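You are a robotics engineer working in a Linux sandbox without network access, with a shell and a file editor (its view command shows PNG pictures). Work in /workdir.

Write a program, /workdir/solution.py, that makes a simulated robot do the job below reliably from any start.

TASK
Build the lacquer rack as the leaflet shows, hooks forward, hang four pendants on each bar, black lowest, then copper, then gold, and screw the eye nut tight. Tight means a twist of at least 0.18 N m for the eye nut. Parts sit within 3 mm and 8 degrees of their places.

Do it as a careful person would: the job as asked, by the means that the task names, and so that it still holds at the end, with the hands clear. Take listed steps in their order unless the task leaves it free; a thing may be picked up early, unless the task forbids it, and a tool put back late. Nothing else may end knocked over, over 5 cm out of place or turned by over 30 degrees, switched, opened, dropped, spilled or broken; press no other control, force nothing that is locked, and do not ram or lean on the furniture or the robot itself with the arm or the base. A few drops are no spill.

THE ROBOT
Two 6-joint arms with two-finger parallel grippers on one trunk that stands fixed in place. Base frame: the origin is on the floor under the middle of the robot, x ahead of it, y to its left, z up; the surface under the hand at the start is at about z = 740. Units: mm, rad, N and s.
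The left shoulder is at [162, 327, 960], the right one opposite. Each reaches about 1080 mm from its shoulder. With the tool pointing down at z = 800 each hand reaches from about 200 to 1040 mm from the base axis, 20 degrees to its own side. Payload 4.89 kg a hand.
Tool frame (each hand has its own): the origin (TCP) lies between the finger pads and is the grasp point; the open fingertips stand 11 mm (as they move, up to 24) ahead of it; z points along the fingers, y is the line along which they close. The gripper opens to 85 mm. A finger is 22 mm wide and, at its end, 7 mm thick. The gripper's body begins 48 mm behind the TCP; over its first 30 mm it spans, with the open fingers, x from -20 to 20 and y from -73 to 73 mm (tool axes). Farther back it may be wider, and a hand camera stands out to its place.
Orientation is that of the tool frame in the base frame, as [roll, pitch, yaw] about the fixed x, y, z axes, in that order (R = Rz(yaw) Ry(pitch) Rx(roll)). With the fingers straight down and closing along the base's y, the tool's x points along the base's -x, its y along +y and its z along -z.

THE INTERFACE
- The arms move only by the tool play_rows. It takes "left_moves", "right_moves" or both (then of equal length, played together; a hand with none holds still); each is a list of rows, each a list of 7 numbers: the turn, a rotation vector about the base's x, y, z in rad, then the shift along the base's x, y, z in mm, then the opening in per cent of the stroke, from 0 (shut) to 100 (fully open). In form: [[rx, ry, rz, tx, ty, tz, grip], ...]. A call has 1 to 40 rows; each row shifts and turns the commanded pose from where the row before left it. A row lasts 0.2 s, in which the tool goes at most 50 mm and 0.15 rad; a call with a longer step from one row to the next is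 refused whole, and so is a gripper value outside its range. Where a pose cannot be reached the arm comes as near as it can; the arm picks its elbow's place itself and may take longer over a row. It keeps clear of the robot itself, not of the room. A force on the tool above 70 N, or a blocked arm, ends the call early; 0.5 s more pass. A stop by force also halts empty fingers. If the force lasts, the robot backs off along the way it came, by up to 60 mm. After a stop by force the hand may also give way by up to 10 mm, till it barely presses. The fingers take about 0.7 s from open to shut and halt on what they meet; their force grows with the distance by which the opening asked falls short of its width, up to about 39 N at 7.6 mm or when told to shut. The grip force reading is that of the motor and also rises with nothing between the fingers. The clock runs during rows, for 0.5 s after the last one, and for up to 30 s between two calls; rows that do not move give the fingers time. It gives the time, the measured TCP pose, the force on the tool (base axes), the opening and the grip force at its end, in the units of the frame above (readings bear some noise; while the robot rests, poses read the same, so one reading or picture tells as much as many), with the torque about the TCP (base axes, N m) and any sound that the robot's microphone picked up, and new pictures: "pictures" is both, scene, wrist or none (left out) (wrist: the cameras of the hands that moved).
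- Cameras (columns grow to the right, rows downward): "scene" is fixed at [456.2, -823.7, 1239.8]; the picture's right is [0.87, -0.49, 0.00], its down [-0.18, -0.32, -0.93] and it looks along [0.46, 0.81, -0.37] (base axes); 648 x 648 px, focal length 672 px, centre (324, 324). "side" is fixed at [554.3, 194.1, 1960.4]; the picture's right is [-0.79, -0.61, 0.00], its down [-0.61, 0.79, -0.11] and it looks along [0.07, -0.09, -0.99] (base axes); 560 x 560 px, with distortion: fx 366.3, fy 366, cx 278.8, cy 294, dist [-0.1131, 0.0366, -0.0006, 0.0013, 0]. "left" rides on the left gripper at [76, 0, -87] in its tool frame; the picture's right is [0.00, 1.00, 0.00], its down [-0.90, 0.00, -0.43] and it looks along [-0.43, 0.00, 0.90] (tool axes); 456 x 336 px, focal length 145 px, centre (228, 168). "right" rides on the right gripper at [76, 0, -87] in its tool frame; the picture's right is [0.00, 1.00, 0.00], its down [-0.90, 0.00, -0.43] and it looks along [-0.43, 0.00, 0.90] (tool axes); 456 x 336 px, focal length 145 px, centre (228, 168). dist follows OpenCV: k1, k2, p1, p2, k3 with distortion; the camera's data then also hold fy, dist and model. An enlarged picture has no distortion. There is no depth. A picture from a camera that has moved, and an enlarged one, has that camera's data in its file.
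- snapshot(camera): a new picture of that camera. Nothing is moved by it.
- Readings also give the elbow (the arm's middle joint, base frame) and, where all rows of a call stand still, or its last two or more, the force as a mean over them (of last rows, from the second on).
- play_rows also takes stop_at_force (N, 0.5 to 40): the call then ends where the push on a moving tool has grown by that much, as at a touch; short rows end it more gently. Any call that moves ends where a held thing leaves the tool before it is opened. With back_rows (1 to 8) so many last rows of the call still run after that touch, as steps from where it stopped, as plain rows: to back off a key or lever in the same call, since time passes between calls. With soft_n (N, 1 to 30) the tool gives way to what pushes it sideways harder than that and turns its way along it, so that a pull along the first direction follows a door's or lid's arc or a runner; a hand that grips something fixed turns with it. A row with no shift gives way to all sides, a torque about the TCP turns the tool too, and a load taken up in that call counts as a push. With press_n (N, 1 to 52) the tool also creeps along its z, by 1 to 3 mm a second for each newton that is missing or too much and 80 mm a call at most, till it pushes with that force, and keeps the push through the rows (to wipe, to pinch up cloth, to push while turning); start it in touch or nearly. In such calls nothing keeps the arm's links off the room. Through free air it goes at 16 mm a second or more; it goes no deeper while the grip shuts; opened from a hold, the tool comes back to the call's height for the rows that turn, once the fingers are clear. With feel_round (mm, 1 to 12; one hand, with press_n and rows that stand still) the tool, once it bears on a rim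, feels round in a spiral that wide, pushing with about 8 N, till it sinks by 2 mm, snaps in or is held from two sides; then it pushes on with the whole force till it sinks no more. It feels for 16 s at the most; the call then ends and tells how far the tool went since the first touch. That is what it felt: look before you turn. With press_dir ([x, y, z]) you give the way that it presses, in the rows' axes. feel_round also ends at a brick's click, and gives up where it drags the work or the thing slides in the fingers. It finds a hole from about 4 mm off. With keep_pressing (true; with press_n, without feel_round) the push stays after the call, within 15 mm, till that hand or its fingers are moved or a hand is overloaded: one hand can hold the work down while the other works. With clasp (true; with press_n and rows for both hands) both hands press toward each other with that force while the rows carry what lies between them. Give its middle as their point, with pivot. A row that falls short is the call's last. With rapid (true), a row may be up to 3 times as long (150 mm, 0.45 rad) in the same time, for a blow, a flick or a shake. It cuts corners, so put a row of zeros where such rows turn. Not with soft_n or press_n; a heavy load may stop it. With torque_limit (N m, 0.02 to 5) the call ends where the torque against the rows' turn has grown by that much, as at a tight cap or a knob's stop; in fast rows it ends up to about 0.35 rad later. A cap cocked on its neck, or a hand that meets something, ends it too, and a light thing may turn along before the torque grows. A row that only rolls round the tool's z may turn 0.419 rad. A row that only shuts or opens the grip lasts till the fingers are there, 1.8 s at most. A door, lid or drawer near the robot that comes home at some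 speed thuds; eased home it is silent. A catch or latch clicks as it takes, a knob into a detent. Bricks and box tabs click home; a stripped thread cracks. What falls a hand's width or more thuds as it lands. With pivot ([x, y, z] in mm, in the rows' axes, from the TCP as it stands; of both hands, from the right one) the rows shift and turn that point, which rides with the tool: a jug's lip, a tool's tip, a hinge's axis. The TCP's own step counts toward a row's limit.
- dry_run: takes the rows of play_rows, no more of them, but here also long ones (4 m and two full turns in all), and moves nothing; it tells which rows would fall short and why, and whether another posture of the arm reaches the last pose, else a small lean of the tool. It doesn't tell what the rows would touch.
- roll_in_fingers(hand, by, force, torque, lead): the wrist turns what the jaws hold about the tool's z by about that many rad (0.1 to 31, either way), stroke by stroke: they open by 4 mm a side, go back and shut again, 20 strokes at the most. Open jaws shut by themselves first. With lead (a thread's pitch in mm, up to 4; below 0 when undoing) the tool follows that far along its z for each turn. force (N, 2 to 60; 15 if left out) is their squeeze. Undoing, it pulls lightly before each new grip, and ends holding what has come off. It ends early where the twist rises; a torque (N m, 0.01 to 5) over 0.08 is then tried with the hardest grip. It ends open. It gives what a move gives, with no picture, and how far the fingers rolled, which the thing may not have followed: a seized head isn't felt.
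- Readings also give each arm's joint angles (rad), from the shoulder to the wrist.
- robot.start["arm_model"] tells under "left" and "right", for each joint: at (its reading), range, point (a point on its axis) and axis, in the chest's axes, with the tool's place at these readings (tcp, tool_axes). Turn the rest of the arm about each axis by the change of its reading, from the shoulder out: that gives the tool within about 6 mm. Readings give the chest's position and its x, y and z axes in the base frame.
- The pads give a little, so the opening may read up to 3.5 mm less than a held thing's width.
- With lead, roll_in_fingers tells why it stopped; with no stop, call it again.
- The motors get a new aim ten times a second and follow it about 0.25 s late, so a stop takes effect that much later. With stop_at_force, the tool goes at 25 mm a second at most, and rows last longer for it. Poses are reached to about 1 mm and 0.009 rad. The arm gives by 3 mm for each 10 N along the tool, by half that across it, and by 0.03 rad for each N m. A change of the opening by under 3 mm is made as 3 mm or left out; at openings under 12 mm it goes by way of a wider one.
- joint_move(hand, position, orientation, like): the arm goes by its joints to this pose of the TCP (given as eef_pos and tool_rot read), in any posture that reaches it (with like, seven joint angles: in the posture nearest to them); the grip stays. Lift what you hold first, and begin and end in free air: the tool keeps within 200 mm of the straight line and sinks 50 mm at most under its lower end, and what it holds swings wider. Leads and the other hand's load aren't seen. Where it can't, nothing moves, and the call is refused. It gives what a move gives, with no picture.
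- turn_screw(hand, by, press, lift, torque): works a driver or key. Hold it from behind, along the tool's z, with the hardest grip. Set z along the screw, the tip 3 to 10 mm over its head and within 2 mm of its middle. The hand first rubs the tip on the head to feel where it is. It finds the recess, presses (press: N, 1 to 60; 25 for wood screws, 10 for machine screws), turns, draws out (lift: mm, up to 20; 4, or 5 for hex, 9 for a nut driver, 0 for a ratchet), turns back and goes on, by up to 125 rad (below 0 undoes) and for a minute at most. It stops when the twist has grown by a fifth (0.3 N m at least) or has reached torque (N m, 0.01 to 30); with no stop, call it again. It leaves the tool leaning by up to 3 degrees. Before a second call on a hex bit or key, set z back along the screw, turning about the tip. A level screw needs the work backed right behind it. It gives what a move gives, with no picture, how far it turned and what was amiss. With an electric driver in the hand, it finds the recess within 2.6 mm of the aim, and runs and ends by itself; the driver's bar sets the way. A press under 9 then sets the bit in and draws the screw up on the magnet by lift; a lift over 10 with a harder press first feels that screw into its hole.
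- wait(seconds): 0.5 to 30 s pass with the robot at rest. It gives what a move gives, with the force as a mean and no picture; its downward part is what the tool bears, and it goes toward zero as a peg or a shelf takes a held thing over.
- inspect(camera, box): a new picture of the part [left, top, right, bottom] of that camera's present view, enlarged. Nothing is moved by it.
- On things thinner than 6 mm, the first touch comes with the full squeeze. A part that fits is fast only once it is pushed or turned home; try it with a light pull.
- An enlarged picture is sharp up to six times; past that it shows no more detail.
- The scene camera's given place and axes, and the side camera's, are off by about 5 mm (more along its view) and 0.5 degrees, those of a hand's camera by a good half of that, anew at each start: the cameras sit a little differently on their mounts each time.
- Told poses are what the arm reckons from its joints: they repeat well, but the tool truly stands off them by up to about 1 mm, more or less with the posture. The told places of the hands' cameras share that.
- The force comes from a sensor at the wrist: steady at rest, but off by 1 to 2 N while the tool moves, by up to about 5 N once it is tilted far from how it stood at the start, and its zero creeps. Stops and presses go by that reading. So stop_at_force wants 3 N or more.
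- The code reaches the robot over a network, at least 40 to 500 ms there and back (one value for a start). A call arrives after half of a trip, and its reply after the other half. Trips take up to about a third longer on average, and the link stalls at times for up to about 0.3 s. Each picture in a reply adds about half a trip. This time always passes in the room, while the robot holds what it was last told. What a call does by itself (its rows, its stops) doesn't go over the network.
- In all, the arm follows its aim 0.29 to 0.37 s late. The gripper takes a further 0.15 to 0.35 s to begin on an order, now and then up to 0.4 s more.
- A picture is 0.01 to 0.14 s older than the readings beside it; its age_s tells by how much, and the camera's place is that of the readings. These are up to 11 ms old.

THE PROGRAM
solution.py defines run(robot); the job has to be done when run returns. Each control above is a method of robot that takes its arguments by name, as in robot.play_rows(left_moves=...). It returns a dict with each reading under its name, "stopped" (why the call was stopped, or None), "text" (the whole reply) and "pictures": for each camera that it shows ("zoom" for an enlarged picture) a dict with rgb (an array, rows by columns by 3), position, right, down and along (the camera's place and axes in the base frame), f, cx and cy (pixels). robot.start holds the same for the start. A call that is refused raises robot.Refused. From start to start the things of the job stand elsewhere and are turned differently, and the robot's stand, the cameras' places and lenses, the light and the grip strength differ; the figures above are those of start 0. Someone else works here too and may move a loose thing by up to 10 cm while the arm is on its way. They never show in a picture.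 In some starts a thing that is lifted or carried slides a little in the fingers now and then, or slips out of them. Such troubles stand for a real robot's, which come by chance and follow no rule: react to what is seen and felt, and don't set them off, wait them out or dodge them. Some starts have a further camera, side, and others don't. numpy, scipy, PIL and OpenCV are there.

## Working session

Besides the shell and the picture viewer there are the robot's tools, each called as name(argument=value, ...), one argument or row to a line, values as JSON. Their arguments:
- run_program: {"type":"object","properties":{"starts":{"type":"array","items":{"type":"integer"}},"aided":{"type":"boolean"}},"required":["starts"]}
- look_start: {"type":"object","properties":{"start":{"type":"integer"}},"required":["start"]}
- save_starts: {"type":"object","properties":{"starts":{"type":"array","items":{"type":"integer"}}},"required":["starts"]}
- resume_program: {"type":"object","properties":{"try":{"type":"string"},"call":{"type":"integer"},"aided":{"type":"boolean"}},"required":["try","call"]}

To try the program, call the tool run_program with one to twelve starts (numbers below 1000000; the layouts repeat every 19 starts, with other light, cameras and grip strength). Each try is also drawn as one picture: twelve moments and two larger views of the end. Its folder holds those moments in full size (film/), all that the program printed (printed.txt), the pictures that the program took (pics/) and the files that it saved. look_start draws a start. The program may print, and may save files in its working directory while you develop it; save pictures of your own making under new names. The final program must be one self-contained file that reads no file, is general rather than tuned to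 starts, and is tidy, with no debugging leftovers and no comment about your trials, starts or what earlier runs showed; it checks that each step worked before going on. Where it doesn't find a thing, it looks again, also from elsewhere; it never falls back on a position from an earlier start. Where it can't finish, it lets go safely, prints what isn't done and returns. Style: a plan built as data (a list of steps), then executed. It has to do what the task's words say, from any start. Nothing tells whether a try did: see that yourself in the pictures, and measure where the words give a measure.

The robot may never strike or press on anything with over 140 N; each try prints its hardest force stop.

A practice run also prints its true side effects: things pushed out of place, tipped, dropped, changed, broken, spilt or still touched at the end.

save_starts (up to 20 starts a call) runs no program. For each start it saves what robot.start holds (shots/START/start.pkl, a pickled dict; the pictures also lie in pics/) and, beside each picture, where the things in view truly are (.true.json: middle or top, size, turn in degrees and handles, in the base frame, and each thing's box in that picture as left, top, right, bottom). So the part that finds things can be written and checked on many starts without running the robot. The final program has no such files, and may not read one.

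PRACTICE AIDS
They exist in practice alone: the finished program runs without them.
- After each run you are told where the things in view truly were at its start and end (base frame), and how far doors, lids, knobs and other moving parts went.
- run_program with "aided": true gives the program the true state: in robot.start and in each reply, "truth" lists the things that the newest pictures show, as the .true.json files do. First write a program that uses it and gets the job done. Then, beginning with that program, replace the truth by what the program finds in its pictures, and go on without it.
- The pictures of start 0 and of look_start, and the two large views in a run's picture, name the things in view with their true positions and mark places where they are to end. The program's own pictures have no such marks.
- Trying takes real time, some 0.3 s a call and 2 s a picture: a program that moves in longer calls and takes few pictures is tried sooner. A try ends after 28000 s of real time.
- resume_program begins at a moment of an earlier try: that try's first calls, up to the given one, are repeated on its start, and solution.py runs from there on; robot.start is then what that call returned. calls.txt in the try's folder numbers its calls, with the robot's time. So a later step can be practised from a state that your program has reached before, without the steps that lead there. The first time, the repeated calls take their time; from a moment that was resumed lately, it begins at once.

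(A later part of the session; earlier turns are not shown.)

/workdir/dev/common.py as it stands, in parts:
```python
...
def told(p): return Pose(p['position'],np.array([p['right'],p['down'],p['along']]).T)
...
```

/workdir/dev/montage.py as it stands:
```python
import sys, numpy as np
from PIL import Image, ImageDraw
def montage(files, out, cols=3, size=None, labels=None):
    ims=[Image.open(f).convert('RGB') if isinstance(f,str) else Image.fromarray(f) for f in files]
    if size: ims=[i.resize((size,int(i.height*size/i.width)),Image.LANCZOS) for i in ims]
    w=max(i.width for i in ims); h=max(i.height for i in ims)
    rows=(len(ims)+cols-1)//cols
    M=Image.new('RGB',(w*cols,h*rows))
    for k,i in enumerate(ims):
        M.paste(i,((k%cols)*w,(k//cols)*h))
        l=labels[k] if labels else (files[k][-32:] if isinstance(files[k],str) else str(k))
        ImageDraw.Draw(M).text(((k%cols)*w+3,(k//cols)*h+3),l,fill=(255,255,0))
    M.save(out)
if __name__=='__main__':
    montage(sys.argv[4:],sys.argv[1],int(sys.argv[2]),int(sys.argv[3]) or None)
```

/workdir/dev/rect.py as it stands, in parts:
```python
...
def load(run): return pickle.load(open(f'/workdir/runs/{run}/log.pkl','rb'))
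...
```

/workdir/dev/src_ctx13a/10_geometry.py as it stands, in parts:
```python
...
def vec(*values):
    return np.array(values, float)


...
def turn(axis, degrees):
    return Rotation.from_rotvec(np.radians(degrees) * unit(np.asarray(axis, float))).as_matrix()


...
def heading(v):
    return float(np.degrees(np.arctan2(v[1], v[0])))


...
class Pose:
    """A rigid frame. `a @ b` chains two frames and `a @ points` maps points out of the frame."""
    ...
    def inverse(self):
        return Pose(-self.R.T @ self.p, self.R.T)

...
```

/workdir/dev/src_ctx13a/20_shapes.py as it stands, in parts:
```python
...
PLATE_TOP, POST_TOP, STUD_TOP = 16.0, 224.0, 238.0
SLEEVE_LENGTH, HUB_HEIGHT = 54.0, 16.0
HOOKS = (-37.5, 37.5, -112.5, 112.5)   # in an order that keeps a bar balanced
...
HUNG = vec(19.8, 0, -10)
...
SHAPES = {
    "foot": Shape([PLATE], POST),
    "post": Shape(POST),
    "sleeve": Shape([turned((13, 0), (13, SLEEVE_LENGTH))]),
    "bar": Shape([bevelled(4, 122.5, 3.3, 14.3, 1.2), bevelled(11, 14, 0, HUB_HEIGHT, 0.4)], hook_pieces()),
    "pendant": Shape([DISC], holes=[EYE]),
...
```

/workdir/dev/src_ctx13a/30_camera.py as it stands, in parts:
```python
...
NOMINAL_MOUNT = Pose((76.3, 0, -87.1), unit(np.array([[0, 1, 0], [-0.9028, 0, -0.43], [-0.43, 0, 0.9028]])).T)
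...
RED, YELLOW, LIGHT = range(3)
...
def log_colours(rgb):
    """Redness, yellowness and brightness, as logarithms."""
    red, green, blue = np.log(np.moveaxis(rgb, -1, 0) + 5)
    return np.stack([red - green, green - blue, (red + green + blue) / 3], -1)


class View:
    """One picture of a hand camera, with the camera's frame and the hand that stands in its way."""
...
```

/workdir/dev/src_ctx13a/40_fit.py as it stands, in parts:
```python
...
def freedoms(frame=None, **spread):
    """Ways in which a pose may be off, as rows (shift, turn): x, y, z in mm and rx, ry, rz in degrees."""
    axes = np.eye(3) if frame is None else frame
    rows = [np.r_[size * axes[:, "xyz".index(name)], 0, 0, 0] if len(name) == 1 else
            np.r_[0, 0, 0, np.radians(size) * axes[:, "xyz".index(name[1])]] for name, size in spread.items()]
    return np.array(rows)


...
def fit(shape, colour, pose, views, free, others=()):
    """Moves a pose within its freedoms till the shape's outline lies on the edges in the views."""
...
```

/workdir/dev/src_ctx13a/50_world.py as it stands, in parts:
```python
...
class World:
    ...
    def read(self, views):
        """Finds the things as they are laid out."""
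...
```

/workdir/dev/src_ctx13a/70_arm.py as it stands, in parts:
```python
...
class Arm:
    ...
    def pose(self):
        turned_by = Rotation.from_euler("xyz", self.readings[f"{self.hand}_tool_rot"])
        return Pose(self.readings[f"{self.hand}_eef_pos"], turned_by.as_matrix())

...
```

View /workdir/dev/v/m2.png

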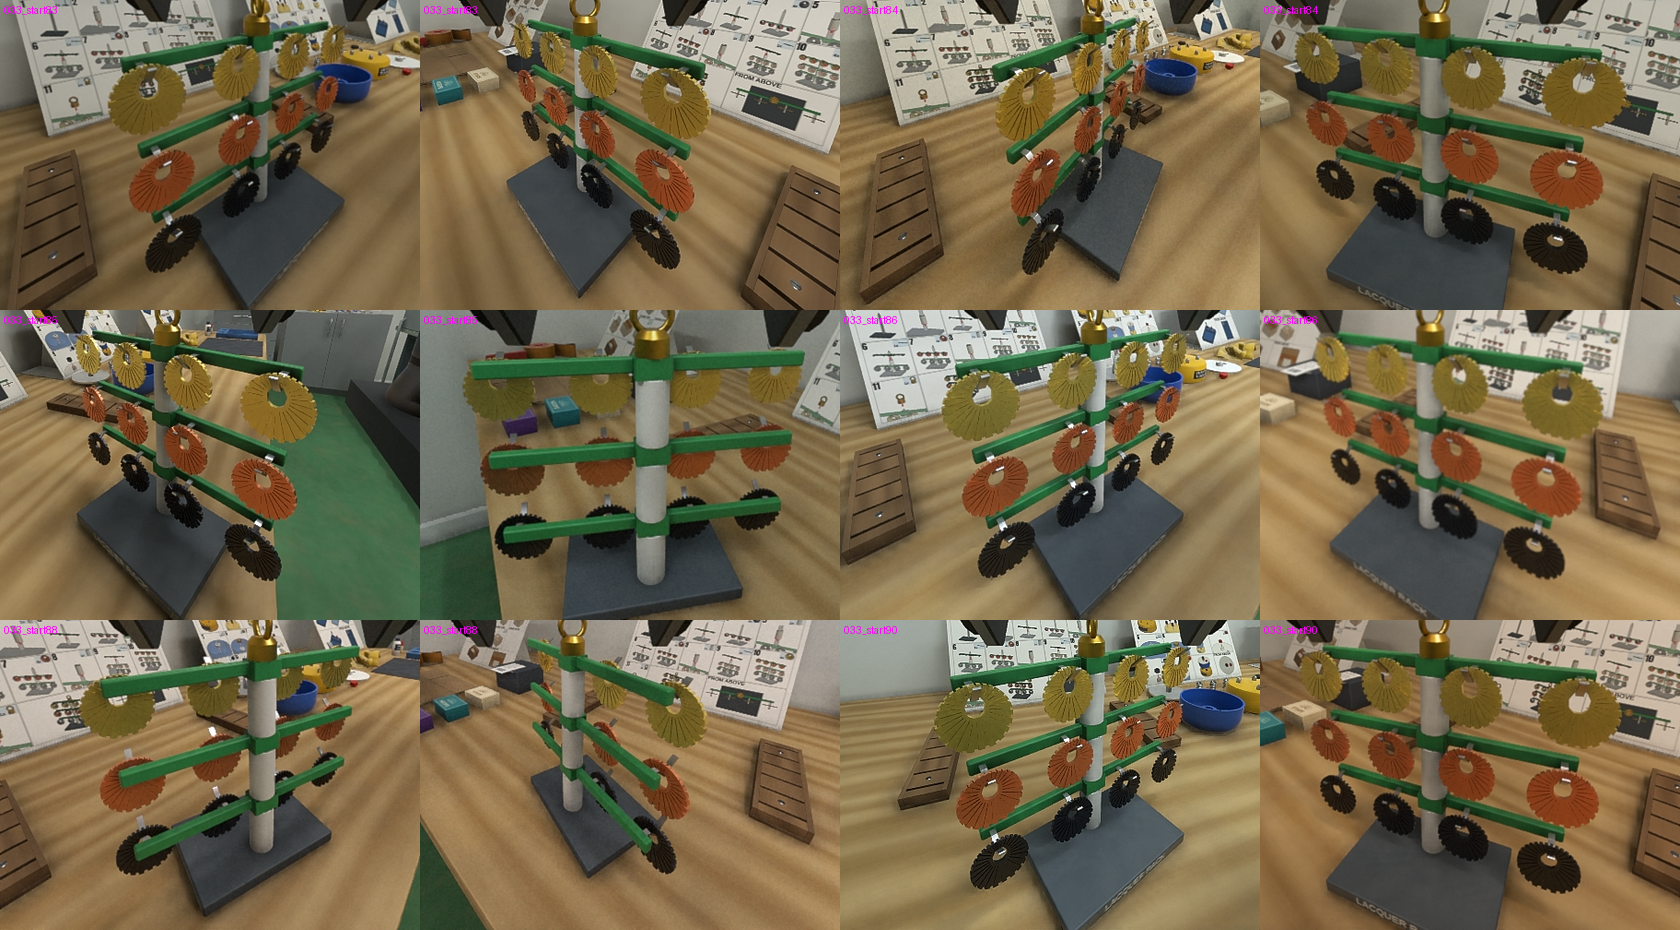

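View /workdir/dev/v/m1.png

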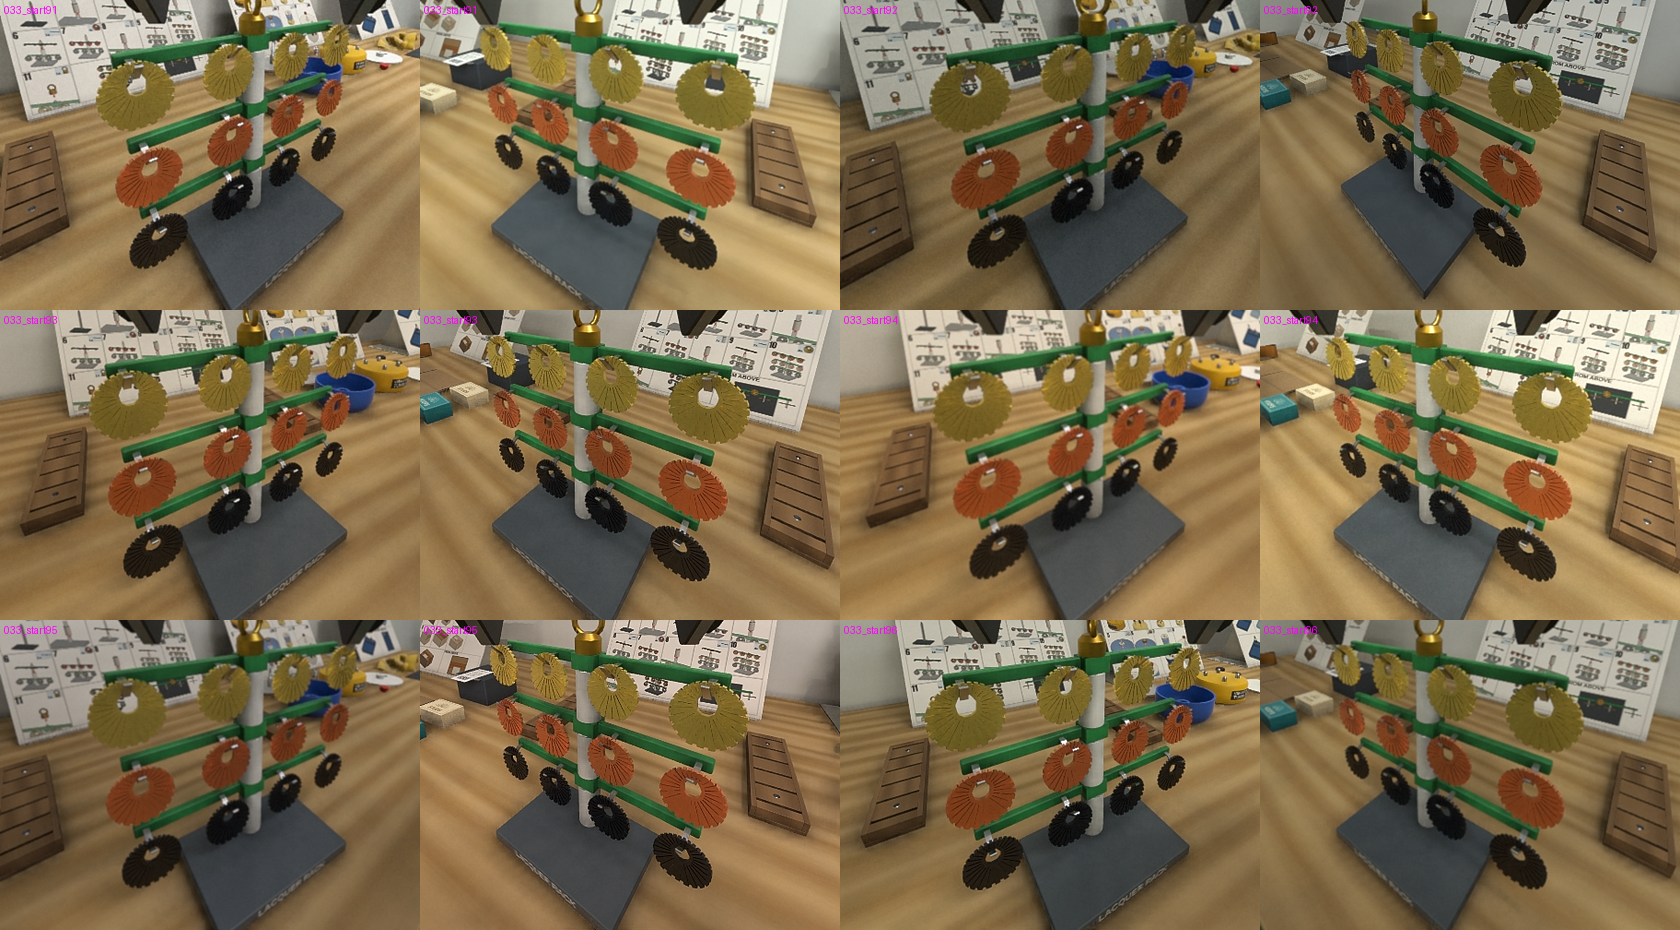

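```bash
cd /workdir && cat > dev/tol.py <<'E'
import numpy as np
# start: foot (x,y,turn); sleeves (x,y,z); bars (x,y,z,turn); pendants (x,y,z,turn), as run_program reported them
D = {
83: ((476,-68,-89), [(501,-68,923),(501,-68,783),(501,-67,853)], [(490,-68,958,-89),(490,-68,818,-88),(490,-68,888,-88)],
 [(481,-30,800,-88),(483,-105,800,-88),(478,44,800,-88),(485,-180,800,-88),(483,-105,870,-88),(481,-30,870,-88),(485,-180,870,-88),(479,45,870,-88),(481,-30,939,-89)]),
84: ((479,-31,-73+1), [(503,-23,923),(503,-23,783),(503,-22,853)], [(492,-27,818,-72),(492,-26,888,-72),(492,-26,958,-72)],
 [(473,7,800,-72),(497,-65,800,-72),(520,-136,800,-72),(449,78,800,-72),(496,-64,870,-72),(473,7,870,-72),(520,-135,869,-72),(450,78,870,-72),(473,7,940,-72)]),
85: ((487,-47,161), [(478,-71,853),(479,-70,783),(479,-71,923)], [(483,-60,818,160),(483,-60,958,161),(483,-60,888,160)],
 [(521,-66,800,160),(450,-40,800,160),(379,-14,800,160),(591,-92,800,160),(520,-66,870,160),(449,-40,870,160),(592,-92,870,160),(379,-14,870,160),(521,-66,939,161)]),
86: ((548,-124,-90), [(574,-123,923),(574,-124,783),(574,-124,853)], [(562,-124,818,-90),(562,-124,888,-90),(562,-124,958,-90)],
 [(554,-86,800,-90),(554,-161,800,-90),(554,-11,800,-90),(554,-236,800,-90),(554,-160,870,-90),(555,-85,870,-90),(554,-236,869,-90),(555,-11,870,-90),(555,-85,940,-90)]),
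88: ((513,36,72), [(489,43,923),(489,43,783),(489,43,853)], [(500,40,888,71),(500,40,818,73),(500,40,958,72)],
 [(518,74,800,73),(496,2,800,73),(541,145,800,-107),(473,-70,800,73),(495,1,870,71),(471,-70,870,-109),(519,74,870,71),(543,144,870,-109),(519,73,939,-108)]),
90: ((599,-29,-73), [(623,-22,923),(623,-22,853),(623,-22,783)], [(612,-25,958,-73),(612,-25,818,-74),(612,-25,888,-73)],
 [(594,8,800,-74),(615,-64,800,-74),(573,80,800,-74),(636,-136,800,-74),(615,-64,870,-73),(594,8,870,-73),(637,-136,870,-73),(572,79,869,-73),(594,8,939,-73)]),
91: ((500,-71,-92), [(525,-72,783),(525,-73,853),(525,-72,923)], [(513,-72,888,-92),(513,-72,818,-93),(513,-72,958,-93)],
 [(507,-34,800,-93),(504,-109,800,-93),(500,-183,800,-93),(511,41,800,-93),(501,-184,869,-92),(507,-34,870,-92),(504,-109,870,-92),(510,41,870,-92),(507,-34,940,-93)]),
92: ((477,-20,-95), [(501,-22,783),(501,-22,923),(502,-22,853)], [(490,-21,958,-95),(490,-21,888,-95),(490,-21,818,-96)],
 [(486,17,800,-96),(479,-58,800,-96),(493,92,800,-96),(472,-133,800,-96),(479,-59,870,-95),(486,18,870,-95),(473,-133,870,-95),(492,91,869,-95),(486,17,939,-95)]),
93: ((548,75,-86), [(573,77,783),(573,77,853),(573,76,923)], [(562,76,818,-86),(562,76,958,-86),(562,76,888,-86)],
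 [(552,113,800,-86),(557,38,800,-86),(547,188,800,-86),(561,-37,800,-86),(556,38,870,-86),(552,112,870,-86),(561,-38,870,-86),(547,187,870,-86),(552,112,939,-86)]),
94: ((495,24,-84), [(519,27,923),(520,28,853),(520,26,783)], [(508,26,888,-84),(508,26,958,-84),(508,26,818,-84)],
 [(497,62,800,-84),(505,-12,800,-84),(489,136,800,-84),(512,-88,800,-84),(504,-13,870,-84),(497,62,870,-84),(512,-87,870,-84),(489,137,870,-84),(497,63,939,-84)]),
95: ((595,-18,-96), [(620,-22,853),(620,-21,923),(620,-22,783)], [(609,-20,888,-97),(609,-20,958,-96),(609,-20,818,-96)],
 [(605,19,800,-96),(597,-57,800,-96),(614,93,800,-96),(589,-131,800,-96),(597,-57,870,-97),(605,18,870,-97),(588,-131,870,-97),(614,93,870,-97),(605,18,939,-96)]),
96: ((548,-124,-88), [(573,-122,853),(573,-123,923),(573,-123,783)], [(562,-124,888,-87),(562,-123,958,-88),(562,-123,818,-88)],
 [(552,-87,800,-88),(555,-161,800,-88),(549,-12,800,-88),(559,-236,800,-88),(556,-161,870,-87),(552,-86,870,-87),(559,-237,870,-87),(549,-12,870,-87),(552,-86,939,-87)]),
}
for s, ((fx, fy, t), S, B, P) in D.items():
    h = np.radians(t - 90); R = np.array([[np.cos(h), -np.sin(h), 0], [np.sin(h), np.cos(h), 0], [0, 0, 1]])
    loc = lambda p: (np.array(p[:3]) - (fx, fy, 0)) @ R + (25, 0, 0)
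    err = lambda L, N: max(min(np.linalg.norm(loc(p) - n) for n in N) for p in L)
    print(s, 'sleeves %.1f' % err(S, [(0, 0, z) for z in (783, 853, 923)]), 'bars %.1f' % err(B, [(11.3, 0, z) for z in (818, 888, 958)]),
          'pendants %.1f' % err(P, [(19.3, y, z) for y in (-112.5, -37.5, 37.5, 112.5) for z in (800, 870, 940)]),
          'turn: bars', max(abs((b[3] - t + 180) % 360 - 180) for b in B), 'pendants', max(abs((p[3] - t + 90) % 180 - 90) for p in P))
E
python3 dev/tol.py; md5sum solution.py; grep -n -i "#.*\(trial\|start [0-9]\|run [0-9]\|debug\|todo\)" solution.py; grep -n "print(" solution.py
```

```text
83 sleeves 0.6 bars 0.4 pendants 1.8 turn: bars 1 pendants 1
84 sleeves 1.3 bars 0.8 pendants 1.8 turn: bars 0 pendants 0
85 sleeves 0.9 bars 0.5 pendants 3.0 turn: bars 1 pendants 1
86 sleeves 1.4 bars 0.3 pendants 2.0 turn: bars 0 pendants 0
88 sleeves 0.8 bars 0.2 pendants 2.0 turn: bars 1 pendants 1
90 sleeves 0.3 bars 0.1 pendants 1.7 turn: bars 1 pendants 1
91 sleeves 1.1 bars 0.9 pendants 1.9 turn: bars 1 pendants 1
92 sleeves 0.9 bars 0.7 pendants 1.3 turn: bars 1 pendants 1
93 sleeves 0.7 bars 0.3 pendants 1.6 turn: bars 0 pendants 0
94 sleeves 1.4 bars 0.8 pendants 1.5 turn: bars 0 pendants 0
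95 sleeves 1.4 bars 0.7 pendants 1.6 turn: bars 1 pendants 1
96 sleeves 1.1 bars 0.6 pendants 1.6 turn: bars 1 pendants 1
5c5e1d48ab662083d6844dba21e80704  solution.py
2215:            print(f"{step.what}: {trouble}")
2223:    print("Not done: " + ", ".join(step.what for step in undone) if undone else "The rack is built.")
```

```bash
cd /workdir && export OMP_NUM_THREADS=1 OPENBLAS_NUM_THREADS=1; ls runs/033_start85/pics | sort -n | tail -4; cat $(ls runs/033_start85/pics/*_zoom.json | sort -t/ -k4 -n | tail -1); echo; cat dev/common.py | head -30
```

```text
553_zoom.json
553_zoom.png
556_zoom.json
556_zoom.png
{"position": [361.0, -274.2, 1017.0], "right": [-0.8655, 0.5009, -0.0004], "down": [0.1674, 0.29, 0.9422], "along": [0.4721, 0.8155, -0.3348], "f": 350.2, "cx": 202.7, "cy": 241.6, "age_s": 0.107}
import sys,pickle,json,glob,time; sys.path.insert(0,'/workdir/dev')
import recs
from montage import montage
exec(compile(recs.source(),'src','exec'))
np.set_printoptions(precision=2,suppress=True,linewidth=200)
def tpose(s,h): return Pose(s[h+'_eef_pos'],Rotation.from_euler('xyz',s[h+'_tool_rot']).as_matrix())
def told(p): return Pose(p['position'],np.array([p['right'],p['down'],p['along']]).T)
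def truth(start):
    T={}
    for f in glob.glob(f'/workdir/shots/{start%19}/pics/*.true.json'):
        for t in json.load(open(f))['things']: T[(t['name'],tuple(t['centre']))]=t
    return list(T.values())
def tpart(t):
    n=t['name']; c=np.array(t['centre']); R=turn(Z,t['yaw']-90)
    if 'foot' in n: return 'foot',Pose(c-25*R[:,0]-119*Z,R)
    if 'bar' in n: return 'bar',Pose(c-11.5*R[:,0]-8*Z,R)
    if 'sleeve' in n: return 'sleeve',Pose(c-27*Z)
    return n.split()[0],Pose(c,R)
def shot(s): return pickle.load(open(f'/workdir/shots/{s}/start.pkl','rb'))
def survey_views(run,zoom=True):
    P=recs.pics(run); M={}
    for p in P:
        if p['cam'] in HANDS and 280<p['f']<300 and p['cam'] not in M: M[p['cam']]=calibrate_mount(p)[0]
    V=[]
    for p in P:
        if p['cam'] in HANDS and (200<p['f']<280 if zoom else p['f']<200):
            h=p['cam']; T=tpose(p['state'],h); v=View(p,T@M[h],T,p['state'][h+'_finger_gap']); v.name=h; v.raw=p['rgb']; V.append(v)
    return V
def with_bench(V):
    for h in HANDS:
```

```bash
cd /workdir && export OMP_NUM_THREADS=1 OPENBLAS_NUM_THREADS=1; cat > dev/fine.py <<'E'
exec(open('/workdir/dev/common.py').read())
from PIL import Image
run='/workdir/runs/033_start85/pics/'
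views=[]
for n in (553,556):
    p=json.load(open(f'{run}{n}_zoom.json')); p['rgb']=np.array(Image.open(f'{run}{n}_zoom.png').convert('RGB'))
    cam=told(p); v=View(p,cam,cam@NOMINAL_MOUNT.inverse(),85)
    c=log_colours(v.rgb).reshape(-1,3); c=c[(c[:,RED]>0.15)&(c[:,RED]<0.45)&(c[:,YELLOW]>0.25)&(c[:,YELLOW]<0.75)]; v.bench=np.median(c,0); views.append(v)
h=71; foot0=Pose(vec(487,-47,740)-25*turn(Z,h)[:,0],turn(Z,h))
seats=[Pose((PLATE_TOP+SLEEVE_LENGTH+70*i)*Z) for i in range(3)]
parts=[(SHAPES['sleeve'],Pose((PLATE_TOP+70*i)*Z)) for i in range(3)]+[(SHAPES['bar'],s) for s in seats]+[(SHAPES['pendant'],s@Pose(HUNG+(0,y,0))) for s in seats for y in HOOKS]
for V in (views[:1],views[1:],views):
    f=fit(SHAPES['foot'],'slate',foot0,V,freedoms(x=3,y=3,z=2,rz=1.5),[(s,foot0@q) for s,q in parts])
    out=[f'foot {heading(f.pose.R[:,0])+90:.2f} m{f.match:.2f}']
    for s in seats:
        b=fit(SHAPES['bar'],'green',f.pose@s,V,freedoms(x=2,y=2,z=1.5,rz=1.5),[(a,f.pose@q) for a,q in parts if q is not s])
        out.append(f'bar {heading(b.pose.R[:,0])+90:.2f} m{b.match:.2f}')
    print(*out,sep=' | ')
# each pendant against its own bar, and against the foot for each heading that rounds to 161
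P=np.array([(521,-66),(450,-40),(379,-14),(591,-92),(520,-66),(449,-40),(592,-92),(379,-14)])
def worst(mid,t,back):
    L=(P-mid)@turn(Z,t-90)[:2,:2]+(back,0)
    return max(min(np.hypot(x-19.3,y-k) for k in HOOKS) for x,y in L)
print('own bar %.1f'%worst((483,-60),160,11.3), 'foot', [(t,round(worst((487,-47),t,25),1)) for t in (160.5,160.75,161,161.25)])
E
python3 dev/fine.py
```

```text
foot 160.43 m0.53 | bar 159.77 m0.93 | bar 159.83 m0.88 | bar 160.80 m0.84
foot 160.44 m0.95 | bar 159.47 m0.89 | bar 159.42 m0.96 | bar 159.49 m0.87
foot 160.45 m0.59 | bar 159.61 m0.87 | bar 159.66 m0.89 | bar 160.05 m0.83
own bar 1.5 foot [(160.5, np.float64(2.2)), (160.75, np.float64(2.6)), (161, np.float64(3.0)), (161.25, np.float64(3.5))]
```

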